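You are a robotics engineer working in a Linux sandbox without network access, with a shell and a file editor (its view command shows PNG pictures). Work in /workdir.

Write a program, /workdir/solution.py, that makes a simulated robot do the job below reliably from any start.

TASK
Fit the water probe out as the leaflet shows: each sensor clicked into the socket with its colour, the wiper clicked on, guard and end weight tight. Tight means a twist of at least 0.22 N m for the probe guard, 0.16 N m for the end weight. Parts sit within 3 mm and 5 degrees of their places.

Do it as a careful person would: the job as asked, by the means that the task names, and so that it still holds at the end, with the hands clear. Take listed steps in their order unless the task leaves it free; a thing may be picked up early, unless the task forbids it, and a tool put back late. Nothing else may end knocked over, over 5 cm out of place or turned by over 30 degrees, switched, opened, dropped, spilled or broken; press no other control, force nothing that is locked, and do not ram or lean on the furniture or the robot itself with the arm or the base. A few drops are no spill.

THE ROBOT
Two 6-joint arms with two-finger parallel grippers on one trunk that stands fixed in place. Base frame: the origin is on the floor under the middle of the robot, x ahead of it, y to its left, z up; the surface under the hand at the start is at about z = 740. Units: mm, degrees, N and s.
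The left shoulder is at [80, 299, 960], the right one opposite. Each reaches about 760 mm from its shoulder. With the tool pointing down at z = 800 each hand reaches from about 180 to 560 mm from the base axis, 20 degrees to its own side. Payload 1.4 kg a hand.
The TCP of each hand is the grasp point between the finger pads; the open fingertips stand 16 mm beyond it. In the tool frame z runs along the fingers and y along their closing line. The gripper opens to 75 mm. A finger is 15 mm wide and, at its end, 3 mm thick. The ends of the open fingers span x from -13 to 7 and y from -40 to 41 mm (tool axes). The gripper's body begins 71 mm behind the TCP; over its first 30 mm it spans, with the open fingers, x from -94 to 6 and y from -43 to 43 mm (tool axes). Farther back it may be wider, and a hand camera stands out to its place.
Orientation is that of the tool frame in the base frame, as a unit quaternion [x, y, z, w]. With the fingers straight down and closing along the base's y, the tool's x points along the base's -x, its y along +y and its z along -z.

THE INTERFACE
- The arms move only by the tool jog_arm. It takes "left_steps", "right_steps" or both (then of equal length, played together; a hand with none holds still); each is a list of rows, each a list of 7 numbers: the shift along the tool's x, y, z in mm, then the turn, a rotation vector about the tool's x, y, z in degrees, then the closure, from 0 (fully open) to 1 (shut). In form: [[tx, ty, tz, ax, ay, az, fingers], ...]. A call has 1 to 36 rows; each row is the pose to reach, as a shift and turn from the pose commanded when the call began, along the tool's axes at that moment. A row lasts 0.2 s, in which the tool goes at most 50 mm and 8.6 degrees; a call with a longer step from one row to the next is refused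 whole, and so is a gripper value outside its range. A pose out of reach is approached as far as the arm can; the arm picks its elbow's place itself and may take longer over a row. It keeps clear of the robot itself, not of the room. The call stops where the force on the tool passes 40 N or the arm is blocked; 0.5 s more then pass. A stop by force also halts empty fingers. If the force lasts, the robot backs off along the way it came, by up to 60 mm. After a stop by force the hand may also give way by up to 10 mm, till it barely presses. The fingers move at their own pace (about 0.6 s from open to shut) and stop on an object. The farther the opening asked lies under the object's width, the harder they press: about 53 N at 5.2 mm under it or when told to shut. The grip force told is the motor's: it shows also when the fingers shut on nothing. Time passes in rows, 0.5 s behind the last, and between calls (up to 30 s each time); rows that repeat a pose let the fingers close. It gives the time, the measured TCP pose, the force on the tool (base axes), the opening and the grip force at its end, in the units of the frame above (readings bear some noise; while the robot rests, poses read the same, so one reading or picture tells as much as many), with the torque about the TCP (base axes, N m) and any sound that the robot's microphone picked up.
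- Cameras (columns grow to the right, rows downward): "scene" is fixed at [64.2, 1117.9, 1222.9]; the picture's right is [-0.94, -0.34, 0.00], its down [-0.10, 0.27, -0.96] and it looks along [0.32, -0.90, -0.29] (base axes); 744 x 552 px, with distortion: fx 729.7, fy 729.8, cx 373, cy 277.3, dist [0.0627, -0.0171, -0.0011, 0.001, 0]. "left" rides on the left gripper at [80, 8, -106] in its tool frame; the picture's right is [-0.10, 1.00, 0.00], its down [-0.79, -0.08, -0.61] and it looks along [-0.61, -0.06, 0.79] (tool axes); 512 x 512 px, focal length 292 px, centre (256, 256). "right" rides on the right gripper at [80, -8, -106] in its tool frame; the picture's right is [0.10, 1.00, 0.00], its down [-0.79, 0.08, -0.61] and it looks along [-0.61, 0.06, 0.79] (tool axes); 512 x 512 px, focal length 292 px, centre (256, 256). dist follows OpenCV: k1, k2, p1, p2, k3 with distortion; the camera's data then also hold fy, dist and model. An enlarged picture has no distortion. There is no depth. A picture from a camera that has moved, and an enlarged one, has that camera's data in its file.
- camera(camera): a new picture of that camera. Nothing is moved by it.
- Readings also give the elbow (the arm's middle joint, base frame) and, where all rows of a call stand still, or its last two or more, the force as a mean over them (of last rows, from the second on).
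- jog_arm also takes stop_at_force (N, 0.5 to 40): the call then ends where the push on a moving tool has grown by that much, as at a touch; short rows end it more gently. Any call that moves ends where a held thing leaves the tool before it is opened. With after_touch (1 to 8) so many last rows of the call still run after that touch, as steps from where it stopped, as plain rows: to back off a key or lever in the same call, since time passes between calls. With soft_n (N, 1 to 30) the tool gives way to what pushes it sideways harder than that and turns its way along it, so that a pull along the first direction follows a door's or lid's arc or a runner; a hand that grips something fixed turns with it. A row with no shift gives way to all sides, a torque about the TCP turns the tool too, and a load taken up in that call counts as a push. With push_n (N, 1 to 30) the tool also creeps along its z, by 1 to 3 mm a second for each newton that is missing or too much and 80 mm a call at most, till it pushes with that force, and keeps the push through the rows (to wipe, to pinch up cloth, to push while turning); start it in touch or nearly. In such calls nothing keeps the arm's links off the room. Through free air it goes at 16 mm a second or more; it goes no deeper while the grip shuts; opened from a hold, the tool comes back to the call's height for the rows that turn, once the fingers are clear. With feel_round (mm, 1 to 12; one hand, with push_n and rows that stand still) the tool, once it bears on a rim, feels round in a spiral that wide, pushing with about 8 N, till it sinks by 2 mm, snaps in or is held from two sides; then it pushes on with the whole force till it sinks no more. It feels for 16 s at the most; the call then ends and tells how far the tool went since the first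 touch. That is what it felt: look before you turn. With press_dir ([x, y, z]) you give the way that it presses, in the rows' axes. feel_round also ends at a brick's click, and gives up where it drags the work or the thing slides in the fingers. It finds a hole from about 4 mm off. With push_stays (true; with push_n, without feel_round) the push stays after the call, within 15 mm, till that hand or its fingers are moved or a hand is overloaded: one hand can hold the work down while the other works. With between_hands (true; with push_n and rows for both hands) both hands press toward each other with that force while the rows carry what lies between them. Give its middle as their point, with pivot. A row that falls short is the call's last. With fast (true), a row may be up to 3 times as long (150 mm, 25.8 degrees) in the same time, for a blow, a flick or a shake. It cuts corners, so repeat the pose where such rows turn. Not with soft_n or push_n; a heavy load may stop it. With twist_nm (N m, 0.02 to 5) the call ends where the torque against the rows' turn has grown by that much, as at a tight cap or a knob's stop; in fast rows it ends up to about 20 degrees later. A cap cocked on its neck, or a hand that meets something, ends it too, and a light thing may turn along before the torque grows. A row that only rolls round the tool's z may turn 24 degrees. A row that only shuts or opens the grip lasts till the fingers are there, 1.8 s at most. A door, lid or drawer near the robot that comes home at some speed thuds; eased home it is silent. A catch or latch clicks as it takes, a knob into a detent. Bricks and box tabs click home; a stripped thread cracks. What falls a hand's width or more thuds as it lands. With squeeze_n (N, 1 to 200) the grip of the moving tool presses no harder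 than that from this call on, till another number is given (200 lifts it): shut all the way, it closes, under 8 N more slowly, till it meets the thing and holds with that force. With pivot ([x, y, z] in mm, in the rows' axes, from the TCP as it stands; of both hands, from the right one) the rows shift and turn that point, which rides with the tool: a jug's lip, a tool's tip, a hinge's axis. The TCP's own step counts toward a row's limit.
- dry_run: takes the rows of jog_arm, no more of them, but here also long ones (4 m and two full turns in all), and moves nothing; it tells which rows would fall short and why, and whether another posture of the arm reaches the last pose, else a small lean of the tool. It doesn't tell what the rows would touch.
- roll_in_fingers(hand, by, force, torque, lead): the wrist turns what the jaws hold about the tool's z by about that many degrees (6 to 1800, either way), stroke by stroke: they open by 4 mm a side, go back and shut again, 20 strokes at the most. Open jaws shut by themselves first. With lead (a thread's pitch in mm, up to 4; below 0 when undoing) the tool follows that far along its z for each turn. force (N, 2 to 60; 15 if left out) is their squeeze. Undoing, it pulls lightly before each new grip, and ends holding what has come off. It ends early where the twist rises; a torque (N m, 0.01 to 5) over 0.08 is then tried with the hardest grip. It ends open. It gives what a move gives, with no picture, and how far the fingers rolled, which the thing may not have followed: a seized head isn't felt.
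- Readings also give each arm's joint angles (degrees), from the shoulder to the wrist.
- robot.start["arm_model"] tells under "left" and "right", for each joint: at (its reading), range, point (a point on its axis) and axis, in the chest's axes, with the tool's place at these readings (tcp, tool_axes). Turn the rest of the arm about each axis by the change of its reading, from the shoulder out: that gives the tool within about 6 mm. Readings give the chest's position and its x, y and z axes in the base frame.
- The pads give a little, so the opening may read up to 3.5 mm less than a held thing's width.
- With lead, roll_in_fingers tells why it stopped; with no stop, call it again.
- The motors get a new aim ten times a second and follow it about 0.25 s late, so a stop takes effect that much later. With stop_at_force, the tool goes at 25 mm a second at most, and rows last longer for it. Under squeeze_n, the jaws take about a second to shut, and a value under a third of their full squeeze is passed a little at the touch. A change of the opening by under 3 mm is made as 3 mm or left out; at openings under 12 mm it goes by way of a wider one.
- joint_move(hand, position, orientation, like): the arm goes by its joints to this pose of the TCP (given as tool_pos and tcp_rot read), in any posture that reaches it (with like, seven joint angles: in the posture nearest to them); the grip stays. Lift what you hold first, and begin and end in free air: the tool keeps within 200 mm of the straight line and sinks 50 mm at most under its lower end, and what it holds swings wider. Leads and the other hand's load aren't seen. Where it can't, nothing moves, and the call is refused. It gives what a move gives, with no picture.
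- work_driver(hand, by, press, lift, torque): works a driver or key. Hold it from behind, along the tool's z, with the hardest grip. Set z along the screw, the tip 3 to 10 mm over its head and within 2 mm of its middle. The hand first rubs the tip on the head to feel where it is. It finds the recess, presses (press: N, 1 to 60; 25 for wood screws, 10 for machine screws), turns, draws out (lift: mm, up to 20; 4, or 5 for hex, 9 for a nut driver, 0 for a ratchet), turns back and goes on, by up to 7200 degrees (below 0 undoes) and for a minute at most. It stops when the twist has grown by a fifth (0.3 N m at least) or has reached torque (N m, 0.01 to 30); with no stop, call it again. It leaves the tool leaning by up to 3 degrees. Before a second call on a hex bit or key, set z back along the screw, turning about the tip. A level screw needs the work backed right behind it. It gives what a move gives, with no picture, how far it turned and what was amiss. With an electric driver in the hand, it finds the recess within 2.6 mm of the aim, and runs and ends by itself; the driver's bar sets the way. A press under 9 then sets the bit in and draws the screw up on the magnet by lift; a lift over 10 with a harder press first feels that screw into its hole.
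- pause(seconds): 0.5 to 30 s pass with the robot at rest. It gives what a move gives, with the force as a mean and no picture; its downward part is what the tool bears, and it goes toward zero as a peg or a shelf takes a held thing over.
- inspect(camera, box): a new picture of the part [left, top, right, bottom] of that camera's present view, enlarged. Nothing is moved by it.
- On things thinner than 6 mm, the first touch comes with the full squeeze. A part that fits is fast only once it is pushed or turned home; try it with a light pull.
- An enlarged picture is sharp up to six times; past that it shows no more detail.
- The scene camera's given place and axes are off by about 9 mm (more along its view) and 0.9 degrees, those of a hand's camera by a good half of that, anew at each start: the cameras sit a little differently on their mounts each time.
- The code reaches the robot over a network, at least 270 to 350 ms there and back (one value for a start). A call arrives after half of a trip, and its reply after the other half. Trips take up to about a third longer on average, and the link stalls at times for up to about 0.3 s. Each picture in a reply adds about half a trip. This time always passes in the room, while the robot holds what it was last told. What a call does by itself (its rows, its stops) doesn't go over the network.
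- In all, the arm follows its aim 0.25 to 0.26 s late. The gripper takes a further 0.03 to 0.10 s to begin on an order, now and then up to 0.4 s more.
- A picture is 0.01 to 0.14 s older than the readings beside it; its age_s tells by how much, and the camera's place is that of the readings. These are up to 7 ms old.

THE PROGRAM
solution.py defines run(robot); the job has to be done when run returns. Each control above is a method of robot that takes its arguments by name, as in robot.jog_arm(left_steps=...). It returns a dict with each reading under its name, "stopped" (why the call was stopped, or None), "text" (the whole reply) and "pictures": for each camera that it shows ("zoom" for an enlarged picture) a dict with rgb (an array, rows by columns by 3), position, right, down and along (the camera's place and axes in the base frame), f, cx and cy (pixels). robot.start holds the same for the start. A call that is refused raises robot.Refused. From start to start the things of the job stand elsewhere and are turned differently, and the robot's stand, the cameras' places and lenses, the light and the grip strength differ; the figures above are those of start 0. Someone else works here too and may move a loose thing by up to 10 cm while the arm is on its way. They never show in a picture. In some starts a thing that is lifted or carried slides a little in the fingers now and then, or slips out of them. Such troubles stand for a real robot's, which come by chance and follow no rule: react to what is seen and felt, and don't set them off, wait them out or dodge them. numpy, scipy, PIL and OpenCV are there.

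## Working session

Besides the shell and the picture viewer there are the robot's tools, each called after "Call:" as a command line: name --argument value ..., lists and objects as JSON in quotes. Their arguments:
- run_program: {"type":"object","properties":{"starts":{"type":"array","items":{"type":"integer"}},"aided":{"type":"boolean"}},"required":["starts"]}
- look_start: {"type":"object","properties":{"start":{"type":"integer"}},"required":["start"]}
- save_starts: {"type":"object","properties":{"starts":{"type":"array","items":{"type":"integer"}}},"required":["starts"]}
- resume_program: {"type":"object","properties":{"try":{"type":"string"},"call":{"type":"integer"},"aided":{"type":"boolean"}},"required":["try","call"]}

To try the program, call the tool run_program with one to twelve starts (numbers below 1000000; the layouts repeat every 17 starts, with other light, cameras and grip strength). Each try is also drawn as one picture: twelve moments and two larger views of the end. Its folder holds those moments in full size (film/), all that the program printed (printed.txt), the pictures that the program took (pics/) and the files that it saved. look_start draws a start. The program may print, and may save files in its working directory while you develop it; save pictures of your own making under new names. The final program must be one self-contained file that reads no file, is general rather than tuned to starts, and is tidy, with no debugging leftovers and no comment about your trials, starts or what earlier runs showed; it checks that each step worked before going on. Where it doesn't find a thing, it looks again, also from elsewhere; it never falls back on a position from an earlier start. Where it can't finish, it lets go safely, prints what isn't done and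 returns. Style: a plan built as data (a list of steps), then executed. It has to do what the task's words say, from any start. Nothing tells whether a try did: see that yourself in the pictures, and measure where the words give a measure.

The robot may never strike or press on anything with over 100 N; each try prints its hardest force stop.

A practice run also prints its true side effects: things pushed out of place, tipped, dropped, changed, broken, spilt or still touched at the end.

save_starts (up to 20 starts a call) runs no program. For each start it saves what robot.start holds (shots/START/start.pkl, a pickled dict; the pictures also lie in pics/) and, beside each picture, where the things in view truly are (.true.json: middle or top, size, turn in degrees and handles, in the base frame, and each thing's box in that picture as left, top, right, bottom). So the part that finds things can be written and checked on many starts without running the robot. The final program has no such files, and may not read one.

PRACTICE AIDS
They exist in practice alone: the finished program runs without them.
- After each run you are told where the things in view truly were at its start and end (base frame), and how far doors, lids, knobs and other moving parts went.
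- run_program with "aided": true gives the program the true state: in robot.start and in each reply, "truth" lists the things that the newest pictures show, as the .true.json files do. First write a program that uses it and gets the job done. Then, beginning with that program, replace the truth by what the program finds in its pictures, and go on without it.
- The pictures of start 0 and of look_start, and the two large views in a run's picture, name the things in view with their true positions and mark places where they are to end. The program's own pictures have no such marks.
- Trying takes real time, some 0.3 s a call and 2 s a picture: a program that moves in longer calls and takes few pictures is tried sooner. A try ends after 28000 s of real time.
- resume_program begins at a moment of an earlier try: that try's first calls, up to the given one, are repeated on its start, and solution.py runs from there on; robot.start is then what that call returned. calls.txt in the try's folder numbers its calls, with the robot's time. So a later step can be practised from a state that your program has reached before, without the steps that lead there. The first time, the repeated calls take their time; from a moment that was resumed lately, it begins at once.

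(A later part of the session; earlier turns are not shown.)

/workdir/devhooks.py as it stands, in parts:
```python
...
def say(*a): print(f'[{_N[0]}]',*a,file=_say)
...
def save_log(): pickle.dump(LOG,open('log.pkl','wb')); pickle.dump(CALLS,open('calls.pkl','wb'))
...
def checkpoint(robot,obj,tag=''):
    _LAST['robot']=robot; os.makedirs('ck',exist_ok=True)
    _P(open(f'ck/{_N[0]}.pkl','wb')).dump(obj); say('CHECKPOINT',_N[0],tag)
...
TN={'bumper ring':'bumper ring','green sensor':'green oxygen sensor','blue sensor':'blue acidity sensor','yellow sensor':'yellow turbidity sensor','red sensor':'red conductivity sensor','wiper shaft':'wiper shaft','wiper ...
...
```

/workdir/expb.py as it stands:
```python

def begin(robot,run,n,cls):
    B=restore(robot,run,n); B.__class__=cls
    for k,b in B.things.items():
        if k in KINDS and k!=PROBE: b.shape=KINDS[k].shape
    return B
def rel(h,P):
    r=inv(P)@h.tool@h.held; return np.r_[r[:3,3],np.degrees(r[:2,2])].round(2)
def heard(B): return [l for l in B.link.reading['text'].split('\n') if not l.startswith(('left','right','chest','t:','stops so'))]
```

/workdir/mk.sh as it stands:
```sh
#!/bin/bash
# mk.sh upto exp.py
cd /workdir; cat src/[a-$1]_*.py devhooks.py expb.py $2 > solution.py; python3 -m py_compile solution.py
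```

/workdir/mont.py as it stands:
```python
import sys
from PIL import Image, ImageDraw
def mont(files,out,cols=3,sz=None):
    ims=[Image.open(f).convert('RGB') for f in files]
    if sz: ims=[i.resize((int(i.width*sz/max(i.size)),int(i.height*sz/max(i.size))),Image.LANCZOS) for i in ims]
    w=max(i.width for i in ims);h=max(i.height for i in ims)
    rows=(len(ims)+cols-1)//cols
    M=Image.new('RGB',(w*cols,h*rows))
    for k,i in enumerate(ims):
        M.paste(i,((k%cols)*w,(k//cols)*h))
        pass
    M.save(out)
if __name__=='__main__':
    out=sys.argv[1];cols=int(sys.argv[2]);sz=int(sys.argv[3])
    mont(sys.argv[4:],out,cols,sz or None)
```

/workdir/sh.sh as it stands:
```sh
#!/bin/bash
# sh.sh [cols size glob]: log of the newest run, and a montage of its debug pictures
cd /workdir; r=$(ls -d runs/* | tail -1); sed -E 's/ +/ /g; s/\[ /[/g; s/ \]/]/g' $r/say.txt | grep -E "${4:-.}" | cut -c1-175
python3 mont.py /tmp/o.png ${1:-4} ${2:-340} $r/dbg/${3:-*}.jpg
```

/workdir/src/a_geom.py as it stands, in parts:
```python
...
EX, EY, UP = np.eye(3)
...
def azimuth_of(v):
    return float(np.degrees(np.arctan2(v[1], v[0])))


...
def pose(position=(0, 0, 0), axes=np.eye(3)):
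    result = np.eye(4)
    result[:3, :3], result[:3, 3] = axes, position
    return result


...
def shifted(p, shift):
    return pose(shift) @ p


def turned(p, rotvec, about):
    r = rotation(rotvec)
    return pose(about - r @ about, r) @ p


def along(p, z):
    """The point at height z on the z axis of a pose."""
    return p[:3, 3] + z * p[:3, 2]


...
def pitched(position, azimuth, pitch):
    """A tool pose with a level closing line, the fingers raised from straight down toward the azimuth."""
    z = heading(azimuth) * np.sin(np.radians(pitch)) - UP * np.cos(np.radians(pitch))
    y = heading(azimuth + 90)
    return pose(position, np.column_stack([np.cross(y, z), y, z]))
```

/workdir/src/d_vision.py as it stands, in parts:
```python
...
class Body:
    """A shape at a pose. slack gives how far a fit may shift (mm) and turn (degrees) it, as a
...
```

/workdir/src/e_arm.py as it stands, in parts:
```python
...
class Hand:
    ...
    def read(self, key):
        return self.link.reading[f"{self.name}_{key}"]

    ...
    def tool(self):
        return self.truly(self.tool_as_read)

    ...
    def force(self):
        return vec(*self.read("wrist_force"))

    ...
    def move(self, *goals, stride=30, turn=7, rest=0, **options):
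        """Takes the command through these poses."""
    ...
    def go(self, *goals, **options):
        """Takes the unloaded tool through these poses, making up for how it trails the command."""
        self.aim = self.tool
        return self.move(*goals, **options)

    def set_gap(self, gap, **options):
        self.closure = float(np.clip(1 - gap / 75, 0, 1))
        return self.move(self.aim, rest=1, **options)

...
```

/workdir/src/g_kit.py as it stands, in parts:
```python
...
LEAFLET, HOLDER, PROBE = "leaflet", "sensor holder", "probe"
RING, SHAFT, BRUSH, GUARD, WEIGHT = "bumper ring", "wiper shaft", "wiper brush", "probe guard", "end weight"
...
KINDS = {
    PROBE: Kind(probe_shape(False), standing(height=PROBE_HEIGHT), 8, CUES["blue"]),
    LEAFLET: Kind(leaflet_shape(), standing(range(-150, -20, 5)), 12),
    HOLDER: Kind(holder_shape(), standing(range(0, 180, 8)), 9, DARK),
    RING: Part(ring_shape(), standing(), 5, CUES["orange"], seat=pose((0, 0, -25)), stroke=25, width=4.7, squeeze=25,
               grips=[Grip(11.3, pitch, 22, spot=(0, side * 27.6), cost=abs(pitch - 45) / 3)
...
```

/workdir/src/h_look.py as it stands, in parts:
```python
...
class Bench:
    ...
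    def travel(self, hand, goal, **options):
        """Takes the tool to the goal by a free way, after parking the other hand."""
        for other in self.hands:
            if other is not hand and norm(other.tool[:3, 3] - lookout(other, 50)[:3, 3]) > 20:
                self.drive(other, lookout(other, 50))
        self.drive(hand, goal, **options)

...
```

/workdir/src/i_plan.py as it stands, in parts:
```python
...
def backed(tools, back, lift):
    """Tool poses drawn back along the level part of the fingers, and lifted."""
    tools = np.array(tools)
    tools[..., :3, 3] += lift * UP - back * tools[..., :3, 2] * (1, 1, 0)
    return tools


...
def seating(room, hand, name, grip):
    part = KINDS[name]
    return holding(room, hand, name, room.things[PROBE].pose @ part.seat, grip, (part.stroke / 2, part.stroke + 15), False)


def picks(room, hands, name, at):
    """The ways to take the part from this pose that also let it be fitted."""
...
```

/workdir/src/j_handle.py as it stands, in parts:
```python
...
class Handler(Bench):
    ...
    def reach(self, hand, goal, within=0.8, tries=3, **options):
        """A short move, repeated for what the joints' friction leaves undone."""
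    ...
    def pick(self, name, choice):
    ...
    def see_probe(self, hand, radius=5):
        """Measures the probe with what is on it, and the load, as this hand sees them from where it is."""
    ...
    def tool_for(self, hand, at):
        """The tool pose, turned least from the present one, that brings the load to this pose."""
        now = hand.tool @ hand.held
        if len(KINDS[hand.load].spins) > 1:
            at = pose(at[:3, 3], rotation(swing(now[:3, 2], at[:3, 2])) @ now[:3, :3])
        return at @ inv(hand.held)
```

View /tmp/o.png

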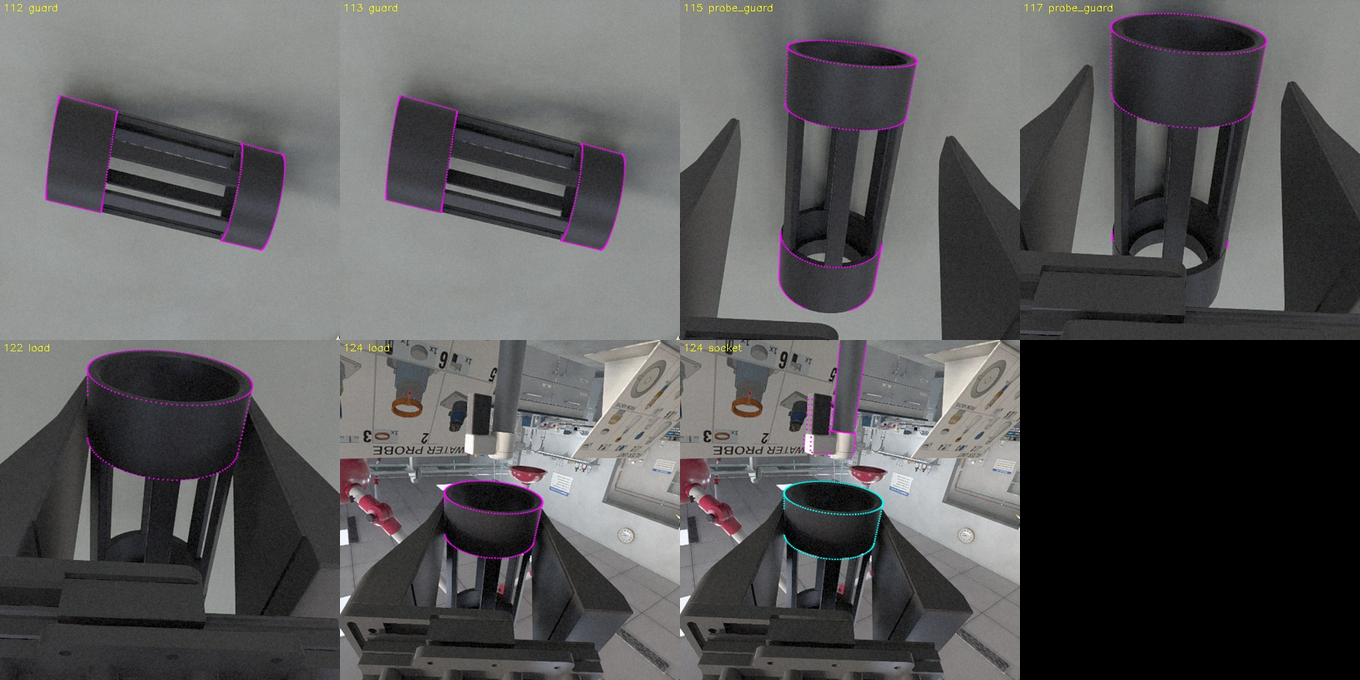

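```bash
cd /workdir && cat >> expb.py <<'E'
def tr(B,n):
    t=_LAST.get('truth',{}).get(TN[n]); return t and (t['centre'],t['yaw'],t['tilt'],t['foot_top_z'])
E
cat > exp14.py <<'E'
def run(robot):
    B=begin(robot,'023_start17',124,Handler)
    try:
        n=GUARD; part=KINDS[n]; h=B.hands[1]
        P=B.see_probe(h)@part.seat
        for z in (115,85,50,22,20):
            h.go(B.tool_for(h,P@pose((0,0,z))),stride=6)
            P=B.see_probe(h)@part.seat; say('rel',z,rel(h,P),h.force,tr(B,n))
        checkpoint(robot,B)
        for z in (15,12,9,6,3):
            h.move(shifted(h.aim,(-3 if z<15 else -5)*UP),stride=2)
            say('rel',z,rel(h,P),h.force,heard(B))
        P=B.see_probe(h)@part.seat; say('rel',z,rel(h,P),h.force,tr(B,n))
        checkpoint(robot,B)
    except Exception: say(traceback.format_exc())
    save_log()
E
./mk.sh j exp14.py
```

```text
(no output)
```

Call:
resume_program --try "023_start17" --call 124 --aided true

```text
start 17: the program ran to its end; ended at 217 s after 17 calls; force stops 0; side effects: wj guard is still touched; picture: runs/024_start17/film.png
truly, at the start (base frame, mm): bumper ring middle [564.0, 150.0, 745.0], turned 98.0 degrees; green oxygen sensor middle [425.0, 318.0, 783.0], turned -117.0 degrees; blue acidity sensor middle [409.0, 286.0, 783.0], turned -117.0 degrees; yellow turbidity sensor middle [392.0, 254.0, 783.0], turned -117.0 degrees; red conductivity sensor middle [376.0, 222.0, 783.0], turned -117.0 degrees; wiper shaft middle [360.0, 190.0, 795.0], turned -117.0 degrees; wiper brush middle [338.0, 148.0, 780.0], turned -117.0 degrees; probe guard middle [498.0, -343.0, 769.0], turned -101.0 degrees; end weight middle [432.0, -19.0, 750.0], turned 49.0 degrees; sensor holder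 middle [382.0, 234.0, 765.0], turned -117.0 degrees; funnel lid middle [535.0, 505.0, 753.0], turned -90.0 degrees; silicone bung middle [470.0, 565.0, 753.0], turned -90.0 degrees
truly, at the end (base frame, mm): bumper ring middle [510.0, 10.0, 830.0], turned 94.0 degrees; green oxygen sensor middle [425.0, 318.0, 783.0], turned -117.0 degrees; blue acidity sensor middle [409.0, 286.0, 783.0], turned -117.0 degrees; yellow turbidity sensor middle [393.0, 254.0, 783.0], turned -117.0 degrees; red conductivity sensor middle [376.0, 222.0, 783.0], turned -117.0 degrees; wiper shaft middle [510.0, 10.0, 889.0], turned -137.0 degrees; wiper brush middle [510.0, 3.0, 931.0], turned -93.0 degrees; probe guard middle [510.0, 10.0, 908.0], turned -151.0 degrees; end weight middle [432.0, -19.0, 750.0], turned 49.0 degrees; sensor holder middle [383.0, 234.0, 765.0], turned -117.0 degrees; probe leaflet middle [806.0, -15.0, 873.0], turned -101.0 degrees; silicone bung middle [470.0, 565.0, 753.0], turned -90.0 degrees
```

```bash
cd /workdir && ./sh.sh 4 340 '*socket'
```

```text
[125] see probe 0.75 [1.37 1.86 1.36] [0.09 0.1 0.03]
[125] load 0.68 [-0.01 -0.03 -0.82] [-0.21 -0.36 0.01]
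[126] r t199.9 [514.94 6.95 967.11] n3 err [0.41 1.44 -0.84] [-0.13 -0.2 0.26] F[-4.2, -3.4, -2.0] T[0.07, -0.07, -0.05] gap 57.4/52.7 
[127] see probe 0.82 [1.43 1.42 1.72] [-0.04 -0.03 0.05]
[127] load 0.61 [0.04 0. -0.09] [0. -0.07 0.01]
[127] rel 115 [1.58 -0.52 113.78 -0.03 0.13] [-4.2 -3.4 -2.] ([512.0, 13.0, 1016.0], -151.0, 0, [950.0, 1082.0])
[128] r t202.4 [514.24 5.55 937.07] n5 err [-0.22 0.19 -1.26] [-0.02 0.02 -0.16] F[-0.4, 0.3, 1.3] T[-0.02, 0.1, -0.03] gap 57.4/53.1 
[129] see probe 0.92 [1.2 0.18 1.89] [0.13 -0.09 0.01]
[129] load 0.67 [-0.03 -0.04 -0.08] [-0.18 -0.11 -0.03]
[129] rel 85 [1.54 -0.03 83.61 0.14 0.01] [-0.4 0.3 1.3] ([511.0, 12.0, 985.0], -151.0, 0, [919.0, 1052.0])
[130] r t205.2 [515.35 4.15 904.16] n6 err [1.08 0.1 0.71] [-0.04 -0.08 -0.1] F[0.2, 0.7, 2.3] T[0.0, 0.1, 0.0] gap 57.4/53.0 
[131] see probe 0.63 [0.46 -1.36 1.13] [0.22 -0.2 0.]
[131] load 0.61 [-0.08 -0.02 -0.08] [-0.03 0.1 -0.05]
[131] rel 50 [1.65 -1.87 51.54 0.21 -0.09] [0.2 0.7 2.3] ([511.0, 12.0, 953.0], -151.0, 0, [887.0, 1019.0])
[132] r t207.8 [514.38 2.77 874.03] n5 err [0.83 0.2 -0.56] [-0.31 0.16 0.1] F[-1.0, -0.3, 1.6] T[-0.05, 0.04, 0.0] gap 57.4/53.0 
[133] see probe 0.83 [0.22 -1.5 0.48] [-0.1 0.25 -0.]
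[133] load 0.53 [0.04 0.02 -0.07] [-0.15 0.13 -0.03]
[133] rel 22 [0.2 -0.89 22.05 0.06 0.18] [-1. -0.3 1.6] ([511.0, 10.0, 923.0], -151.0, 0, [857.0, 990.0])
[134] r t209.5 [513.98 2.67 871.84] n1 err [0.45 0.12 -0.15] [0.2 0.05 -0.18] F[0.8, -0.1, 2.5] T[-0.07, 0.01, -0.05] gap 57.4/52.8 
[135] see probe 0.86 [0.01 -1.39 0.43] [-0.14 0.34 -0.]
[135] load 0.55 [-0.02 -0. -0.01] [0.05 0.04 -0.02]
[135] rel 20 [0.04 -0.66 19.92 -0.2 0.02] [0.8 -0.1 2.5] ([511.0, 10.0, 921.0], -151.0, 0, [855.0, 987.0])
[135] CHECKPOINT 135 
[136] r t211.7 [513.58 2.87 867.95] n3 err [0.06 0.32 0.96] [0.31 -0.01 -0.13] F[0.8, 0.1, 1.0] T[-0.03, 0.03, 0.02] gap 57.4/52.5 
[136] rel 15 [0.29 -0.29 16.04 -0.31 0.08] [0.8 0.1 1.] []
[137] r t212.9 [513. 4.09 864.06] n2 err [-0.53 1.53 0.07] [0.22 0.06 -0.03] F[-1.0, -1.2, 0.8] T[-0.01, 0.03, 0.0] gap 57.4/52.8 
[137] rel 12 [1.49 0.3 12.14 -0.21 0.01] [-1. -1.2 0.8] []
[138] r t214.1 [513. 3.58 861.47] n2 err [-0.53 1.03 0.48] [0.29 0.07 -0.11] F[0.3, -0.4, 0.8] T[-0.06, 0.05, -0.01] gap 57.4/52.9 
[138] rel 9 [1.01 0.28 9.55 -0.29 -0.01] [0.3 -0.4 0.8] []
[139] r t215.4 [513.1 3.38 858.68] n2 err [-0.43 0.83 0.68] [0.19 -0.12 0.06] F[1.7, 1.5, 1.1] T[-0.18, 0.28, -0.01] gap 57.4/52.3 
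[139] rel 6 [0.79 0.12 6.76 -0.18 0.18] [1.7 1.5 1.1] []
[140] r t216.6 [514.06 3.46 857.79] n2 err [0.54 0.91 2.8] [0.37 -0.49 -0.04] F[-13.7, -9.1, 9.1] T[0.02, 0.08, 0.08] gap 57.4/52.6 
[140] rel 3 [0.92 -0.96 5.91 -0.37 0.56] [-13.7 -9.1 9.1] []
[141] see probe 0.84 [0.54 -0.79 -0.38] [-0.05 0.26 -0.]
[141] load 0.54 [0.15 -0.02 -0.19] [-0.09 0.51 -0.05]
[141] rel 3 [0.18 -0.23 6.61 0.01 0.05] [-13.7 -9.1 9.1] ([510.0, 10.0, 908.0], -151.0, 0, [842.0, 974.0])
[141] CHECKPOINT 141 
```

View /tmp/o.png

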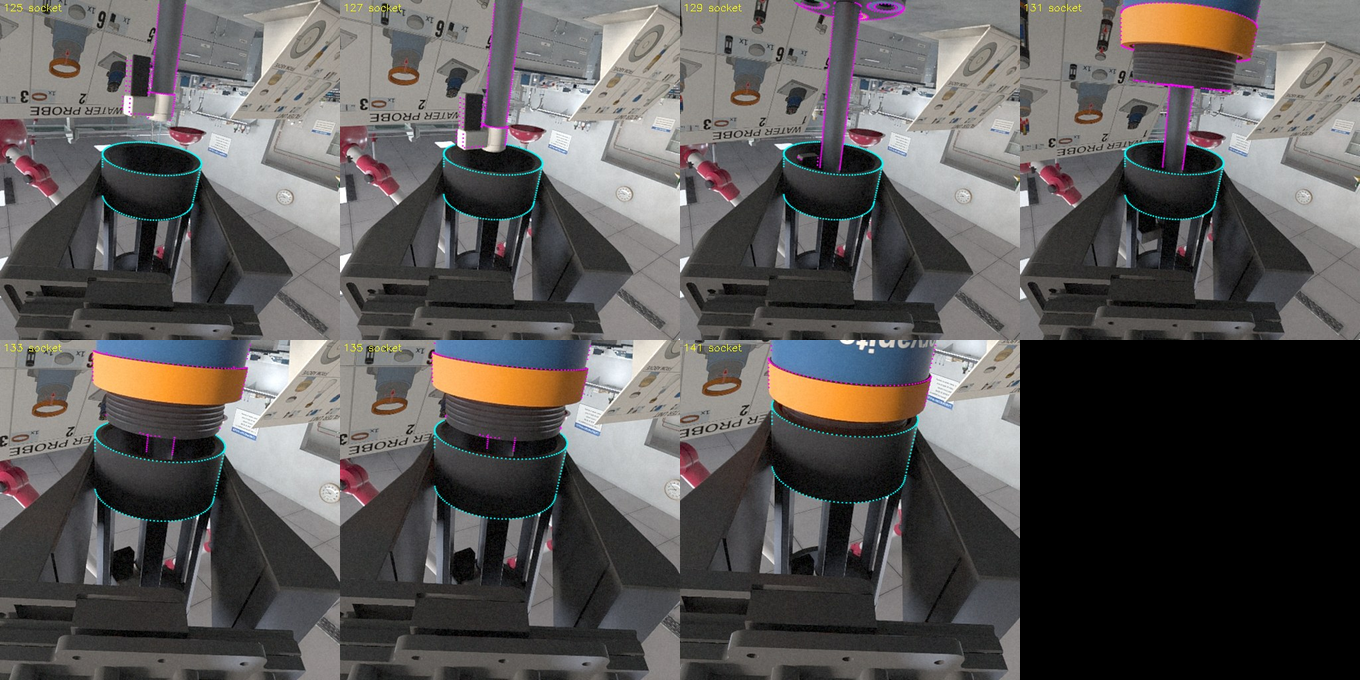

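```bash
cd /workdir && cat > exp15.py <<'E'
def run(robot):
    B=begin(robot,'024_start17',141,Handler)
    try:
        n=GUARD; part=KINDS[n]; h=B.hands[1]
        P=B.things[PROBE].pose; c=along(h.tool@h.held,0)
        h.move(shifted(h.aim,1.5*UP))
        for k in range(5):
            h.move(turned(h.aim,-10*UP,c),turn=5); say('turn',azimuth_of(h.tool[:3,2]),tr(B,n),heard(B))
        B.see_probe(h); say(tr(B,n))
        for k in range(3):
            h.aim=h.tool; h.set_gap(75); c=along(h.tool@h.held,0)
            h.go(*[turned(h.tool,a*UP,c) for a in range(8,101,8)],turn=8.2); say('back',azimuth_of(h.tool[:3,2]))
            P=B.see_probe(h)@part.seat; say(rel(h,P),tr(B,n))
            e=(P[:3,3]-along(h.tool@h.held,0))*(1,1,0)
            B.reach(h,shifted(h.tool,e))
            h.set_gap(0,squeeze_n=30); c=along(h.tool@h.held,0)
            st=h.move(*[shifted(turned(h.aim,-a*UP,c),-a/360*3*UP) for a in range(8,101,8)],turn=8.2,twist_nm=0.3); say('stroke',st,azimuth_of(h.tool[:3,2]),heard(B))
            P=B.see_probe(h)@part.seat; say(rel(h,P),tr(B,n))
        checkpoint(robot,B)
    except Exception: say(traceback.format_exc())
    save_log()
E
./mk.sh j exp15.py
```

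```text
(no output)
```

Call:
resume_program --try "024_start17" --call 141 --aided true

```text
start 17: the program ran to its end; ended at 264 s after 28 calls; force stops 0; side effects: wj guard is still touched; picture: runs/025_start17/film.png
truly, at the start (base frame, mm): bumper ring middle [564.0, 150.0, 745.0], turned 98.0 degrees; green oxygen sensor middle [425.0, 318.0, 783.0], turned -117.0 degrees; blue acidity sensor middle [409.0, 286.0, 783.0], turned -117.0 degrees; yellow turbidity sensor middle [392.0, 254.0, 783.0], turned -117.0 degrees; red conductivity sensor middle [376.0, 222.0, 783.0], turned -117.0 degrees; wiper shaft middle [360.0, 190.0, 795.0], turned -117.0 degrees; wiper brush middle [338.0, 148.0, 780.0], turned -117.0 degrees; probe guard middle [498.0, -343.0, 769.0], turned -101.0 degrees; end weight middle [432.0, -19.0, 750.0], turned 49.0 degrees; sensor holder middle [382.0, 234.0, 765.0], turned -117.0 degrees; funnel lid middle [535.0, 505.0, 753.0], turned -90.0 degrees; silicone bung middle [470.0, 565.0, 753.0], turned -90.0 degrees
truly, at the end (base frame, mm): bumper ring middle [510.0, 10.0, 830.0], turned 94.0 degrees; green oxygen sensor middle [425.0, 318.0, 783.0], turned -117.0 degrees; blue acidity sensor middle [409.0, 286.0, 783.0], turned -117.0 degrees; yellow turbidity sensor middle [393.0, 254.0, 783.0], turned -117.0 degrees; red conductivity sensor middle [376.0, 222.0, 783.0], turned -117.0 degrees; wiper shaft middle [510.0, 10.0, 889.0], turned -137.0 degrees; wiper brush middle [510.0, 3.0, 931.0], turned -93.0 degrees; probe guard middle [510.0, 10.0, 906.0], turned -127.0 degrees; end weight middle [432.0, -19.0, 750.0], turned 49.0 degrees; sensor holder middle [383.0, 234.0, 765.0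], turned -117.0 degrees; probe leaflet middle [806.0, -15.0, 873.0], turned -101.0 degrees; silicone bung middle [470.0, 565.0, 753.0], turned -90.0 degrees
```

```bash
cd /workdir && ./sh.sh 4 340 '*socket' '^\[[0-9]+\] ([^ls]|stroke)'
```

```text
[142] r t218.1 [513.75 3.45 858.7] n1 err [0.22 0.9 2.21] [0.47 -0.56 -0.14] F[-7.3, -5.0, 2.0] T[-0.02, -0.01, -0.02] gap 57.4/52.7 
[143] r t219.3 [513.76 3.34 858.84] n2 err [0.63 0.11 2.34] [0.54 -0.73 -0.14] F[-5.1, -3.7, -1.3] T[0.03, -0.34, 0.09] gap 57.4/52.5 
[143] turn 19.5155062464734 ([510.0, 10.0, 908.0], -161.0, 0, [842.0, 974.0]) []
[144] r t220.6 [512.51 4.67 858.53] n2 err [-0.36 0.71 2.04] [0.35 -0.53 0.02] F[-4.8, -5.5, 4.4] T[0.0, 0.17, 0.09] gap 57.4/53.1 
[144] turn 9.674473585842064 ([510.0, 10.0, 908.0], -171.0, 0, [842.0, 974.0]) []
[145] r t221.9 [512.59 5.63 858.47] n2 err [-0.14 0.9 1.98] [0.3 -0.32 -0.06] F[-4.8, -4.2, 0.3] T[0.1, -0.25, 0.11] gap 57.4/52.9 
[145] turn -0.397000055982368 ([510.0, 10.0, 908.0], 179.0, 0, [842.0, 974.0]) []
[146] r t223.1 [512.46 6.13 858.23] n2 err [-0.27 0.61 1.74] [0.21 -0.39 -0.11] F[-4.3, -5.1, 1.2] T[0.16, -0.23, 0.05] gap 57.4/53.0 
[146] turn -10.45429329175963 ([510.0, 10.0, 908.0], 169.0, 0, [842.0, 974.0]) []
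[147] r t224.3 [512.85 6.39 858.27] n2 err [-0.01 0.1 1.78] [0.12 -0.22 0.15] F[-4.1, -4.8, -0.3] T[0.13, -0.24, 0.07] gap 57.4/52.2 
[147] turn -20.204810570661138 ([510.0, 10.0, 908.0], 159.0, 0, [842.0, 974.0]) []
[148] ([510.0, 10.0, 908.0], 159.0, 0, [842.0, 974.0])
[149] r t227.0 [512.66 6.7 858.28] n2 err [-0.19 0.31 0.] [0.07 -0.02 -0.08] F[-0.3, 0.2, -0.3] T[0.03, -0.02, -0.01] gap 75.1/0.0 
[150] r t230.3 [516.9 2.79 861.86] n12 err [1.92 0.69 3.58] [0.43 -0.71 -0.23] F[-4.9, -0.9, 2.1] T[0.02, -0.04, -0.05] gap 75.1/0.0 
[150] back 75.3876885158748
[151] [-0.01 -0.16 6.43 -0.48 0.14] ([510.0, 10.0, 908.0], 159.0, 0, [842.0, 974.0])
[152] r t232.1 [516.89 2.68 862.17] n1 err [0.14 -0.09 0.31] [-0.01 -0.12 -0.1] F[2.1, 0.2, 0.1] T[-0.03, 0.06, 0.04] gap 75.1/0.1 
[153] r t234.2 [515.5 3.92 861.63] n2 err [-1.25 1.16 -0.23] [0.15 0.25 0.45] F[0.7, -0.7, 0.7] T[-0.03, 0.08, 0.06] gap 57.4/25.8 {'squeeze_n': 30} 
[154] r t237.4 [511.73 8.31 861.25] n12 err [2.29 3. 0.19] [0.85 0.2 1.51] F[1.4, -3.6, 1.3] T[-0.14, -0.08, 0.19] gap 57.4/31.5 {'twist_nm': 0.3} 
[154] stroke None -18.97010167868626 []
[155] [1.98 -1.98 5.38 -0.36 0.14] ([510.0, 10.0, 907.0], 64.0, 0, [841.0, 973.0])
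[156] r t239.6 [509.32 6.94 860.74] n2 err [-2.41 -1.37 -0.5] [-0.36 0.05 -0.45] F[1.8, 1.2, 0.2] T[0.03, 0.03, 0.07] gap 75.1/0.0 
[157] r t242.8 [515.03 3.57 860.2] n12 err [0.97 -1.14 -0.54] [-0.4 -0.38 -1.06] F[-5.6, -2.4, 2.7] T[0.0, -0.03, -0.04] gap 75.1/0.1 
[157] back 75.37249924089824
[158] [-0.04 -0.12 5.78 -0.24 0.2] ([510.0, 10.0, 907.0], 64.0, 0, [841.0, 973.0])
[159] r t244.6 [515.33 3.17 860.49] n1 err [0.39 -0.41 0.29] [-0. -0. 0.] F[-0.4, -0.3, 0.4] T[-0.01, 0.05, 0.0] gap 75.1/0.1 
[160] r t246.9 [515.32 3.06 860.01] n2 err [0.39 -0.53 -0.19] [-0.08 -0.18 -0.16] F[-3.2, -1.5, 0.4] T[-0.06, -0.18, -0.12] gap 56.2/25.7 {'squeeze_n': 30} 
[161] r t250.3 [513.8 5.77 859.9] n12 err [-1.14 -1.17 0.5] [0.34 0.03 -0.47] F[-6.4, -6.1, 1.6] T[0.22, -0.25, 0.08] gap 56.2/26.1 {'twist_nm': 0.3} 
[161] stroke None -21.045086562415047 []
[162] [0. -0.49 5.54 1.54 3.2] ([510.0, 10.0, 907.0], -32.0, 0, [841.0, 973.0])
[163] r t252.9 [513.3 5.97 860.] n2 err [-0.51 0.2 0.1] [0.06 -0.09 -0.1] F[0.3, -0.4, 0.1] T[0.01, 0.01, 0.04] gap 75.1/0.1 
[164] r t256.2 [516.85 2.89 860.23] n12 err [1.73 0.76 0.23] [-0.07 0.2 0.75] F[-4.5, -0.6, 2.1] T[0.06, -0.04, -0.07] gap 75.1/0.0 
[164] back 75.65587983568459
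[165] [0.01 -0.15 5.82 -4.23 0.21] ([510.0, 10.0, 907.0], -32.0, 0, [841.0, 973.0])
[166] r t257.9 [516.75 2.79 860.24] n1 err [0.02 -0.06 0.01] [0.06 0.05 -0.07] F[0.3, -0.3, 0.9] T[-0.01, 0.04, -0.02] gap 75.1/0.0 
[167] r t259.9 [515.36 2.92 859.36] n2 err [-1.36 0.07 -0.86] [-0.04 0.22 0.5] F[0.4, -0.5, 1.3] T[-0.12, 0.01, -0.04] gap 56.2/25.8 {'squeeze_n': 30} 
[168] r t263.2 [511.43 7.7 858.7] n12 err [0.51 3.56 -0.73] [0.43 -0.08 0.67] F[-1.3, -5.6, 2.1] T[0.0, -0.09, 0.16] gap 56.2/26.3 {'twist_nm': 0.3} 
[168] stroke None -19.596873274345263 []
[169] [1.95 -0.77 3.96 0.62 4.24] ([510.0, 10.0, 906.0], -127.0, 0, [840.0, 972.0])
[169] CHECKPOINT 169 
```

View /tmp/o.png

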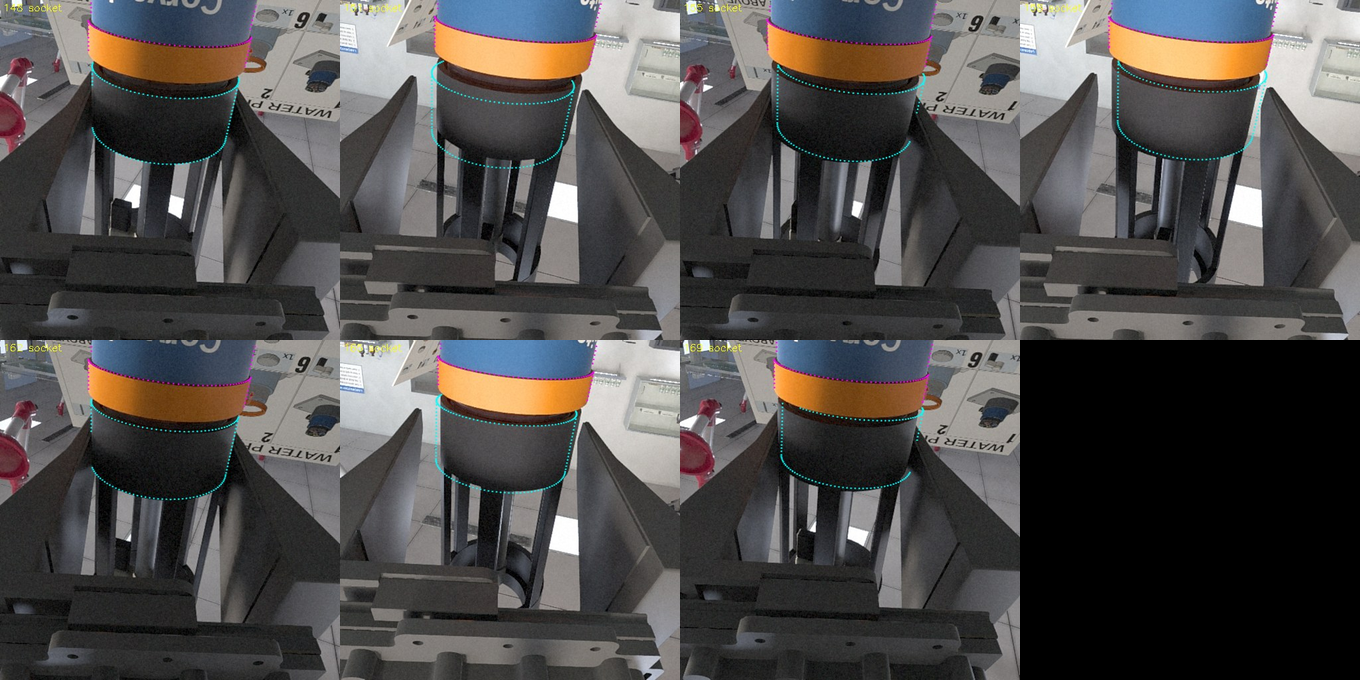

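```bash
cd /workdir && cat > exp16.py <<'E'
def run(robot):
    B=begin(robot,'025_start17',169,Handler)
    try:
        n=GUARD; part=KINDS[n]; h=B.hands[1]
        h.aim=h.tool; h.set_gap(75); done(B,h)
        P=B.see_probe(h)
        def at(a,z=0): return pitched(P[:3,3]+(3+z)*UP,a,80)@pose((-1,0,-4))
        for k in range(12):
            h.closure=0; h.go(*[at(a) for a in np.linspace(azimuth_of(h.tool[:3,2]),80,14)[1:]],turn=8.4,rest=1)
            h.aim=h.tool; h.set_gap(0,squeeze_n=30); c=P[:3,3]
            st=h.move(*[shifted(turned(h.aim,-a*UP,c),-a/360*2*UP) for a in range(8,105,8)],turn=8.2,twist_nm=0.3); say('stroke',st,azimuth_of(h.tool[:3,2]),heard(B),tr(B,n))
            h.aim=h.tool; h.set_gap(75)
            if k%3==2 or st: B.see_probe(h); say(tr(B,n))
            checkpoint(robot,B)
            if st: break
    except Exception: say(traceback.format_exc())
    save_log()
E
cat >> expb.py <<'E'
def done(B,h):
    n=h.load; B.things[n]=Body(KINDS[n].shape,B.things[PROBE].pose@KINDS[n].seat); h.load=None; B.fitted+=(n,)
E
./mk.sh j exp16.py
```

```text
(no output)
```

Call:
resume_program --try "025_start17" --call 169 --aided true

```text
start 17: the program ran to its end; ended at 352 s after 37 calls; force stops 0; side effects: none; picture: runs/026_start17/film.png
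truly, at the start (base frame, mm): bumper ring middle [564.0, 150.0, 745.0], turned 98.0 degrees; green oxygen sensor middle [425.0, 318.0, 783.0], turned -117.0 degrees; blue acidity sensor middle [409.0, 286.0, 783.0], turned -117.0 degrees; yellow turbidity sensor middle [392.0, 254.0, 783.0], turned -117.0 degrees; red conductivity sensor middle [376.0, 222.0, 783.0], turned -117.0 degrees; wiper shaft middle [360.0, 190.0, 795.0], turned -117.0 degrees; wiper brush middle [338.0, 148.0, 780.0], turned -117.0 degrees; probe guard middle [498.0, -343.0, 769.0], turned -101.0 degrees; end weight middle [432.0, -19.0, 750.0], turned 49.0 degrees; sensor holder middle [382.0, 234.0, 765.0], turned -117.0 degrees; funnel lid middle [535.0, 505.0, 753.0], turned -90.0 degrees; silicone bung middle [470.0, 565.0, 753.0], turned -90.0 degrees
truly, at the end (base frame, mm): bumper ring middle [510.0, 10.0, 830.0], turned 94.0 degrees; green oxygen sensor middle [425.0, 318.0, 783.0], turned -117.0 degrees; blue acidity sensor middle [409.0, 286.0, 783.0], turned -117.0 degrees; yellow turbidity sensor middle [393.0, 254.0, 783.0], turned -117.0 degrees; red conductivity sensor middle [376.0, 222.0, 783.0], turned -117.0 degrees; wiper shaft middle [510.0, 10.0, 889.0], turned -137.0 degrees; wiper brush middle [510.0, 3.0, 931.0], turned -93.0 degrees; probe guard middle [510.0, 10.0, 902.0], turned -149.0 degrees; end weight middle [432.0, -19.0, 750.0], turned 49.0 degrees; sensor holder middle [383.0, 234.0, 765.0], turned -117.0 degrees; probe leaflet middle [806.0, -15.0, 873.0], turned -101.0 degrees; silicone bung middle [470.0, 565.0, 753.0], turned -90.0 degrees
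```

```bash
cd /workdir && ./sh.sh 4 340 '*socket' 'stroke|twist|see|^\[[0-9]+\] \(|Error|line'
```

```text
[171] see probe 0.65 [-2.13 0.91 0.55] [0.24 0.18 -0.]
[174] r t275.1 [509.08 9.51 855.83] n13 err [0.22 0.73 0.12] [0.33 0.03 0.4] F[-2.0, -6.9, 3.0] T[-0.11, -0.12, 0.15] gap 57.4/26.3 {'twist_nm': 0.3} 
[174] stroke None -24.4811782090339 [] ([510.0, 10.0, 906.0], 129.0, 0, [840.0, 972.0])
[178] r t285.6 [511.67 8.1 854.98] n13 err [0.27 0.55 -0.47] [0.6 0.25 0.25] F[-3.7, -6.6, 1.7] T[0.05, -0.29, 0.1] gap 56.2/31.1 {'twist_nm': 0.3} 
[178] stroke None -24.08036494495788 [] ([510.0, 10.0, 905.0], 25.0, 0, [839.0, 971.0])
[182] r t296.8 [509.77 8.83 854.74] n13 err [-0.3 -0.13 -0.8] [0.33 0.09 -0.01] F[-4.4, -7.4, 1.7] T[0.21, 0.05, 0.06] gap 57.4/26.0 {'twist_nm': 0.3} 
[182] stroke None -23.93777690615686 [] ([510.0, 10.0, 904.0], -79.0, 0, [838.0, 970.0])
[184] see probe 0.65 [-1.89 0.8 0.67] [0.17 0.22 0.]
[184] ([510.0, 10.0, 904.0], -79.0, 0, [838.0, 970.0])
[187] r t307.9 [511.46 8.46 854.57] n13 err [0.46 0.84 0.01] [0.35 -0.02 0.62] F[0.3, -1.8, -0.2] T[0.02, 0.03, 0.03] gap 57.0/25.7 {'twist_nm': 0.3} 
[187] stroke None -23.433942915832255 [] ([510.0, 10.0, 904.0], 178.0, 0, [838.0, 970.0])
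[191] r t318.5 [510.72 8.38 855.37] n13 err [0.29 -0.72 0.38] [-0.03 -0.26 0.13] F[-4.2, -5.4, 2.0] T[0.09, -0.01, 0.04] gap 57.0/31.3 {'twist_nm': 0.3} 
[191] stroke None -24.239347738294263 [] ([510.0, 10.0, 903.0], 74.0, 0, [837.0, 969.0])
[195] r t329.6 [513.45 6.83 852.93] n13 err [0.41 -1.85 -0.61] [-0.18 0.06 0.07] F[-4.5, -6.0, 2.5] T[0.08, -0.09, 0.07] gap 56.6/31.2 {'twist_nm': 0.3} 
[195] stroke None -24.125302003393994 [] ([510.0, 10.0, 903.0], -31.0, 0, [837.0, 969.0])
[197] see probe 0.66 [-1.22 0.13 0.97] [0.05 -0.05 -0.]
[197] ([510.0, 10.0, 903.0], -31.0, 0, [837.0, 969.0])
[200] r t341.3 [511.94 7.71 855.03] n13 err [0.32 0.54 -0.1] [0.27 -0.16 0.28] F[-3.7, -6.6, 2.4] T[0.09, -0.04, 0.06] gap 56.6/25.9 {'twist_nm': 0.3} 
[200] stroke None -23.84652737168181 [] ([510.0, 10.0, 902.0], -135.0, 0, [836.0, 968.0])
[204] r t350.0 [515.74 3.05 854.96] n13 err [4.99 -5.58 0.14] [-0.46 0.12 86.86] F[-3.4, 1.6, 0.0] T[-0.1, -0.12, -0.59] gap 57.4/26.7 {'twist_nm': 0.3} stopped in row 4 (righ
[204] stroke stopped in row 4 (right hand): the torque grew by the amount asked; the commanded pose is now the measured one 62.533011517783976 ['stopped in row 4 (right hand):
[206] see probe 0.7 [0.62 -0.89 0.67] [0.01 -0.19 0.]
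[206] ([510.0, 10.0, 902.0], -149.0, 0, [836.0, 968.0])
```

View /tmp/o.png

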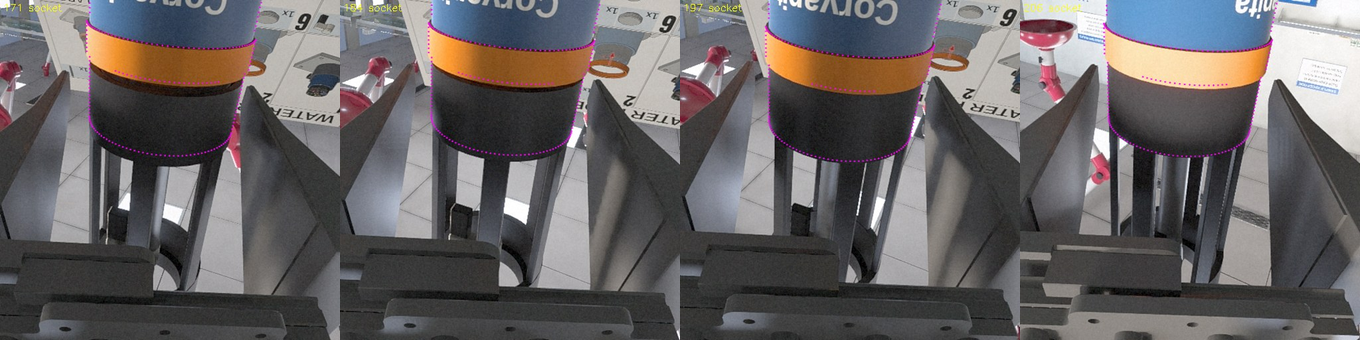

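```bash
cd /workdir && python3 - <<'E'
import pickle
C=pickle.load(open('runs/026_start17/calls.pkl','rb'))
for c in C:
    if c['n']==204: print([l for l in c['reply']['text'].split('\n') if not l.startswith(('left','chest'))]); print([k for k in c['reply']]); print([t for t in c['reply']['truth'] if 'guard' in t['name']])
E
cat > exp17.py <<'E'
def run(robot):
    B=begin(robot,'026_start17',201,Handler)
    try:
        n=GUARD; part=KINDS[n]; h=B.hands[1]
        P=B.see_probe(h)
        def at(a,z=0): return pitched(P[:3,3]+(3+z)*UP,a,80)@pose((-1,0,-4))
        h.closure=0; h.go(*[at(a) for a in np.linspace(azimuth_of(h.tool[:3,2]),50,10)[1:]],turn=8.4,rest=1)
        h.aim=h.tool; h.set_gap(0,squeeze_n=200); c=P[:3,3]
        checkpoint(robot,B)
        for k in range(22):
            st=h.move(turned(h.aim,-(4 if k<2 else 1.5)*UP,c),turn=1,rest=2); print(k,round(azimuth_of(h.aim[:3,2]),1),round(azimuth_of(h.tool[:3,2]),1),h.force,h.read('wrist_torque'),tr(B,n)[1],heard(B),file=_say)
    except Exception: say(traceback.format_exc())
    save_log()
E
./mk.sh j exp17.py
```

```text
['t: 350.0', 'right_tool_pos: [512.6, 4.8, 851.4]', 'right_tcp_rot: [-0.408, 0.653, 0.34, 0.54]', 'right_wrist_force: [-3.4, 1.6, 0.0]', 'right_wrist_torque: [-0.1, -0.12, -0.59]', 'right_finger_gap: 57.4', 'right_finger_force: 26.7', 'right_joint angles: [23.2, 43.9, 0.0, 115.0, -54.8, 49.8, -9.0]', 'right_elbow: [247.0, -220.0, 1149.9]', "right joints allow a turn about the tool's z of: [120.0, -110.0]", 'stopped in row 4 (right hand): the torque grew by the amount asked; the commanded pose is now the measured one']
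['stopped', 'text', 't', 'left_tool_pos', 'left_tcp_rot', 'left_wrist_force', 'left_wrist_torque', 'left_finger_gap', 'left_finger_force', 'left_joint angles', 'left_elbow', 'right_tool_pos', 'right_tcp_rot', 'right_wrist_force', 'right_wrist_torque', 'right_finger_gap', 'right_finger_force', 'right_joint angles', 'right_elbow', "right joints allow a turn about the tool's z of", 'chest position', 'chest axes', 'stopped in row 4 (right hand)', 'truth']
[{'name': 'probe guard', 'centre': [510.0, 10.0, 902.0], 'size': [58.0, 58.0, 132.0], 'yaw': -149.0, 'tilt': 0, 'foot_top_z': [836.0, 968.0]}]
```

Call:
resume_program --try "026_start17" --call 201 --aided true

```text
start 17: the program ran to its end; ended at 385 s after 25 calls; force stops 0; side effects: wj guard is still touched; picture: runs/027_start17/film.png
truly, at the start (base frame, mm): bumper ring middle [564.0, 150.0, 745.0], turned 98.0 degrees; green oxygen sensor middle [425.0, 318.0, 783.0], turned -117.0 degrees; blue acidity sensor middle [409.0, 286.0, 783.0], turned -117.0 degrees; yellow turbidity sensor middle [392.0, 254.0, 783.0], turned -117.0 degrees; red conductivity sensor middle [376.0, 222.0, 783.0], turned -117.0 degrees; wiper shaft middle [360.0, 190.0, 795.0], turned -117.0 degrees; wiper brush middle [338.0, 148.0, 780.0], turned -117.0 degrees; probe guard middle [498.0, -343.0, 769.0], turned -101.0 degrees; end weight middle [432.0, -19.0, 750.0], turned 49.0 degrees; sensor holder middle [382.0, 234.0, 765.0], turned -117.0 degrees; funnel lid middle [535.0, 505.0, 753.0], turned -90.0 degrees; silicone bung middle [470.0, 565.0, 753.0], turned -90.0 degrees
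truly, at the end (base frame, mm): bumper ring middle [510.0, 10.0, 830.0], turned 94.0 degrees; green oxygen sensor middle [425.0, 318.0, 783.0], turned -117.0 degrees; blue acidity sensor middle [409.0, 286.0, 783.0], turned -117.0 degrees; yellow turbidity sensor middle [393.0, 254.0, 783.0], turned -117.0 degrees; red conductivity sensor middle [376.0, 222.0, 783.0], turned -117.0 degrees; wiper shaft middle [510.0, 10.0, 889.0], turned -137.0 degrees; wiper brush middle [510.0, 3.0, 931.0], turned -93.0 degrees; probe guard middle [510.0, 10.0, 902.0], turned -155.0 degrees; end weight middle [432.0, -19.0, 750.0], turned 49.0 degrees; sensor holder middle [383.0, 234.0, 765.0], turned -117.0 degrees; probe leaflet middle [806.0, -15.0, 873.0], turned -101.0 degrees; silicone bung middle [470.0, 565.0, 753.0], turned -90.0 degrees
```

```bash
cd /workdir && grep -v '^\[' $(ls -d runs/* | tail -1)/say.txt | cut -c1-140
```

```text
0 45.8 46.0 [2.7 0.9 2.3] [0.01, 0.15, 0.08] -138.0 []
1 41.8 41.6 [-0.7 -2.4  2.7] [-0.07, 0.12, 0.09] -143.0 []
2 40.3 40.4 [ 1.7 -1.7  1.2] [0.02, -0.01, 0.1] -144.0 []
3 38.8 38.8 [ 2.5 -0.8  1.6] [-0.01, 0.18, 0.17] -146.0 []
4 37.3 37.3 [ 3.7 -0.6 -0.3] [0.09, 0.06, 0.29] -147.0 []
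5 35.8 36.4 [ 2.2 -1.4 -0.1] [0.04, 0.11, 0.41] -148.0 []
6 34.3 34.9 [ 3.1 -3.  -0.1] [0.4, 0.02, 0.73] -150.0 []
7 32.8 33.6 [ 1.7 -4.   0.1] [0.37, 0.01, 0.81] -150.0 []
8 31.3 32.2 [ 1.7 -4.4  0.7] [0.26, 0.05, 0.89] -151.0 []
9 29.8 30.7 [ 2.9 -4.6 -0.2] [0.27, 0.08, 1.0] -151.0 []
10 28.3 29.6 [ 5.5 -2.5 -0.2] [0.14, 0.18, 0.91] -151.0 []
11 26.8 27.9 [ 2.9 -5.   1.3] [0.22, 0.14, 0.88] -152.0 []
12 25.3 26.5 [ 6.3 -4.3  0.1] [0.15, 0.26, 0.9] -152.0 []
13 23.8 25.0 [ 8.4 -2.9  0.4] [0.22, 0.29, 1.06] -152.0 []
14 22.3 24.1 [ 9.5 -2.3 -0.1] [0.17, 0.24, 1.15] -153.0 []
15 20.8 22.8 [ 7.8 -4.8  0.6] [0.2, 0.35, 1.37] -154.0 []
16 19.3 20.4 [ 6.4 -2.7 -0.6] [0.1, -0.01, 0.56] -155.0 []
17 17.8 18.8 [ 0.2 -3.9  1.4] [0.14, 0.01, 0.62] -155.0 []
18 16.3 16.7 [-4.6 -5.9  4. ] [0.18, 0.03, 0.57] -155.0 []
19 14.8 15.2 [-8.2 -7.1  2. ] [0.3, -0.13, 0.56] -155.0 []
20 13.3 13.7 [-6.2 -7.3  0.3] [0.37, -0.02, 0.7] -155.0 []
21 11.8 12.6 [-5.2 -8.   2.3] [0.33, 0.1, 0.98] -155.0 []
```

```bash
cd /workdir && cat > exp18.py <<'E'
def run(robot):
    B=begin(robot,'026_start17',205,Handler)
    try:
        n=WEIGHT; part=KINDS[n]; h=B.hands[1]
        h.go(backed(h.tool,50,10))
        cs=sorted(picks(B.room,B.hands,n,B.things[n].pose),key=lambda c:-c.ease)
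        say([(c.hand.name,part.grips.index(c.grip),round(c.ease)) for c in cs])
        c=cs[0]; h=c.hand
        B.pick(n,c)
        checkpoint(robot,B)
        s=seating(B.room,h,n,c.grip); say('seating',h.name,azimuth_of(s.tool[:3,2]),part.grips.index(c.grip))
        B.travel(h,shifted(s.tool,(part.stroke+25)*UP))
        P=B.see_probe(h)@part.seat; say('rel',rel(h,P),tr(B,n))
        for z in (14,12,12):
            h.go(B.tool_for(h,P@pose((0,0,z))),stride=6)
            P=B.see_probe(h)@part.seat; say('rel',z,rel(h,P),h.force,tr(B,n))
        checkpoint(robot,B)
        h.aim=h.tool
        for z in range(5):
            h.move(shifted(h.aim,-2.5*UP),stride=2)
            say('rel',z,rel(h,P),h.force,heard(B),tr(B,n))
            if h.force[2]>6: break
        P=B.see_probe(h)@part.seat; say('rel',z,rel(h,P),h.force,tr(B,n))
        checkpoint(robot,B)
    except Exception: say(traceback.format_exc())
    save_log()
E
./mk.sh j exp18.py
```

```text
(no output)
```

Call:
resume_program --try "026_start17" --call 205 --aided true

```text
start 17: the program crashed; ended at 352 s after 0 calls; force stops 0; side effects: none; picture: runs/028_start17/film.png
truly, at the start (base frame, mm): bumper ring middle [564.0, 150.0, 745.0], turned 98.0 degrees; green oxygen sensor middle [425.0, 318.0, 783.0], turned -117.0 degrees; blue acidity sensor middle [409.0, 286.0, 783.0], turned -117.0 degrees; yellow turbidity sensor middle [392.0, 254.0, 783.0], turned -117.0 degrees; red conductivity sensor middle [376.0, 222.0, 783.0], turned -117.0 degrees; wiper shaft middle [360.0, 190.0, 795.0], turned -117.0 degrees; wiper brush middle [338.0, 148.0, 780.0], turned -117.0 degrees; probe guard middle [498.0, -343.0, 769.0], turned -101.0 degrees; end weight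 middle [432.0, -19.0, 750.0], turned 49.0 degrees; sensor holder middle [382.0, 234.0, 765.0], turned -117.0 degrees; funnel lid middle [535.0, 505.0, 753.0], turned -90.0 degrees; silicone bung middle [470.0, 565.0, 753.0], turned -90.0 degrees
truly, at the end (base frame, mm): bumper ring middle [510.0, 10.0, 830.0], turned 94.0 degrees; green oxygen sensor middle [425.0, 318.0, 783.0], turned -117.0 degrees; blue acidity sensor middle [409.0, 286.0, 783.0], turned -117.0 degrees; yellow turbidity sensor middle [393.0, 254.0, 783.0], turned -117.0 degrees; red conductivity sensor middle [376.0, 222.0, 783.0], turned -117.0 degrees; wiper shaft middle [510.0, 10.0, 889.0], turned -137.0 degrees; wiper brush middle [510.0, 3.0, 931.0], turned -93.0 degrees; probe guard middle [510.0, 10.0, 902.0], turned -149.0 degrees; end weight middle [432.0, -19.0, 750.0], turned 49.0 degrees; sensor holder middle [383.0, 234.0, 765.0], turned -117.0 degrees; probe leaflet middle [806.0, -15.0, 873.0], turned -101.0 degrees; silicone bung middle [470.0, 565.0, 753.0], turned -90.0 degrees
Traceback (most recent call last):
  File "solution.py", line 1404, in run
    B=begin(robot,'026_start17',205,Handler)
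  File "solution.py", line 1392, in begin
    B=restore(robot,run,n); B.__class__=cls
  File "solution.py", line 1378, in restore
    return _U(open(f'/workdir/runs/{run}/ck/{n}.pkl','rb')).load()
              ~~~~^^^^^^^^^^^^^^^^^^^^^^^^^^^^^^^^^^^^^^^^
FileNotFoundError: [Errno 2] No such file or directory: '/workdir/runs/026_start17/ck/205.pkl'
```

```bash
cd /workdir && ./sh.sh 4 340
```

```text
Traceback (most recent call last):
  File "/workdir/mont.py", line 15, in <module>
    mont(sys.argv[4:],out,cols,sz or None)
    ~~~~^^^^^^^^^^^^^^^^^^^^^^^^^^^^^^^^^^
  File "/workdir/mont.py", line 4, in mont
    ims=[Image.open(f).convert('RGB') for f in files]
         ~~~~~~~~~~^^^
FileNotFoundError: [Errno 2] No such file or directory: 'runs/028_start17/dbg/*.jpg'
```

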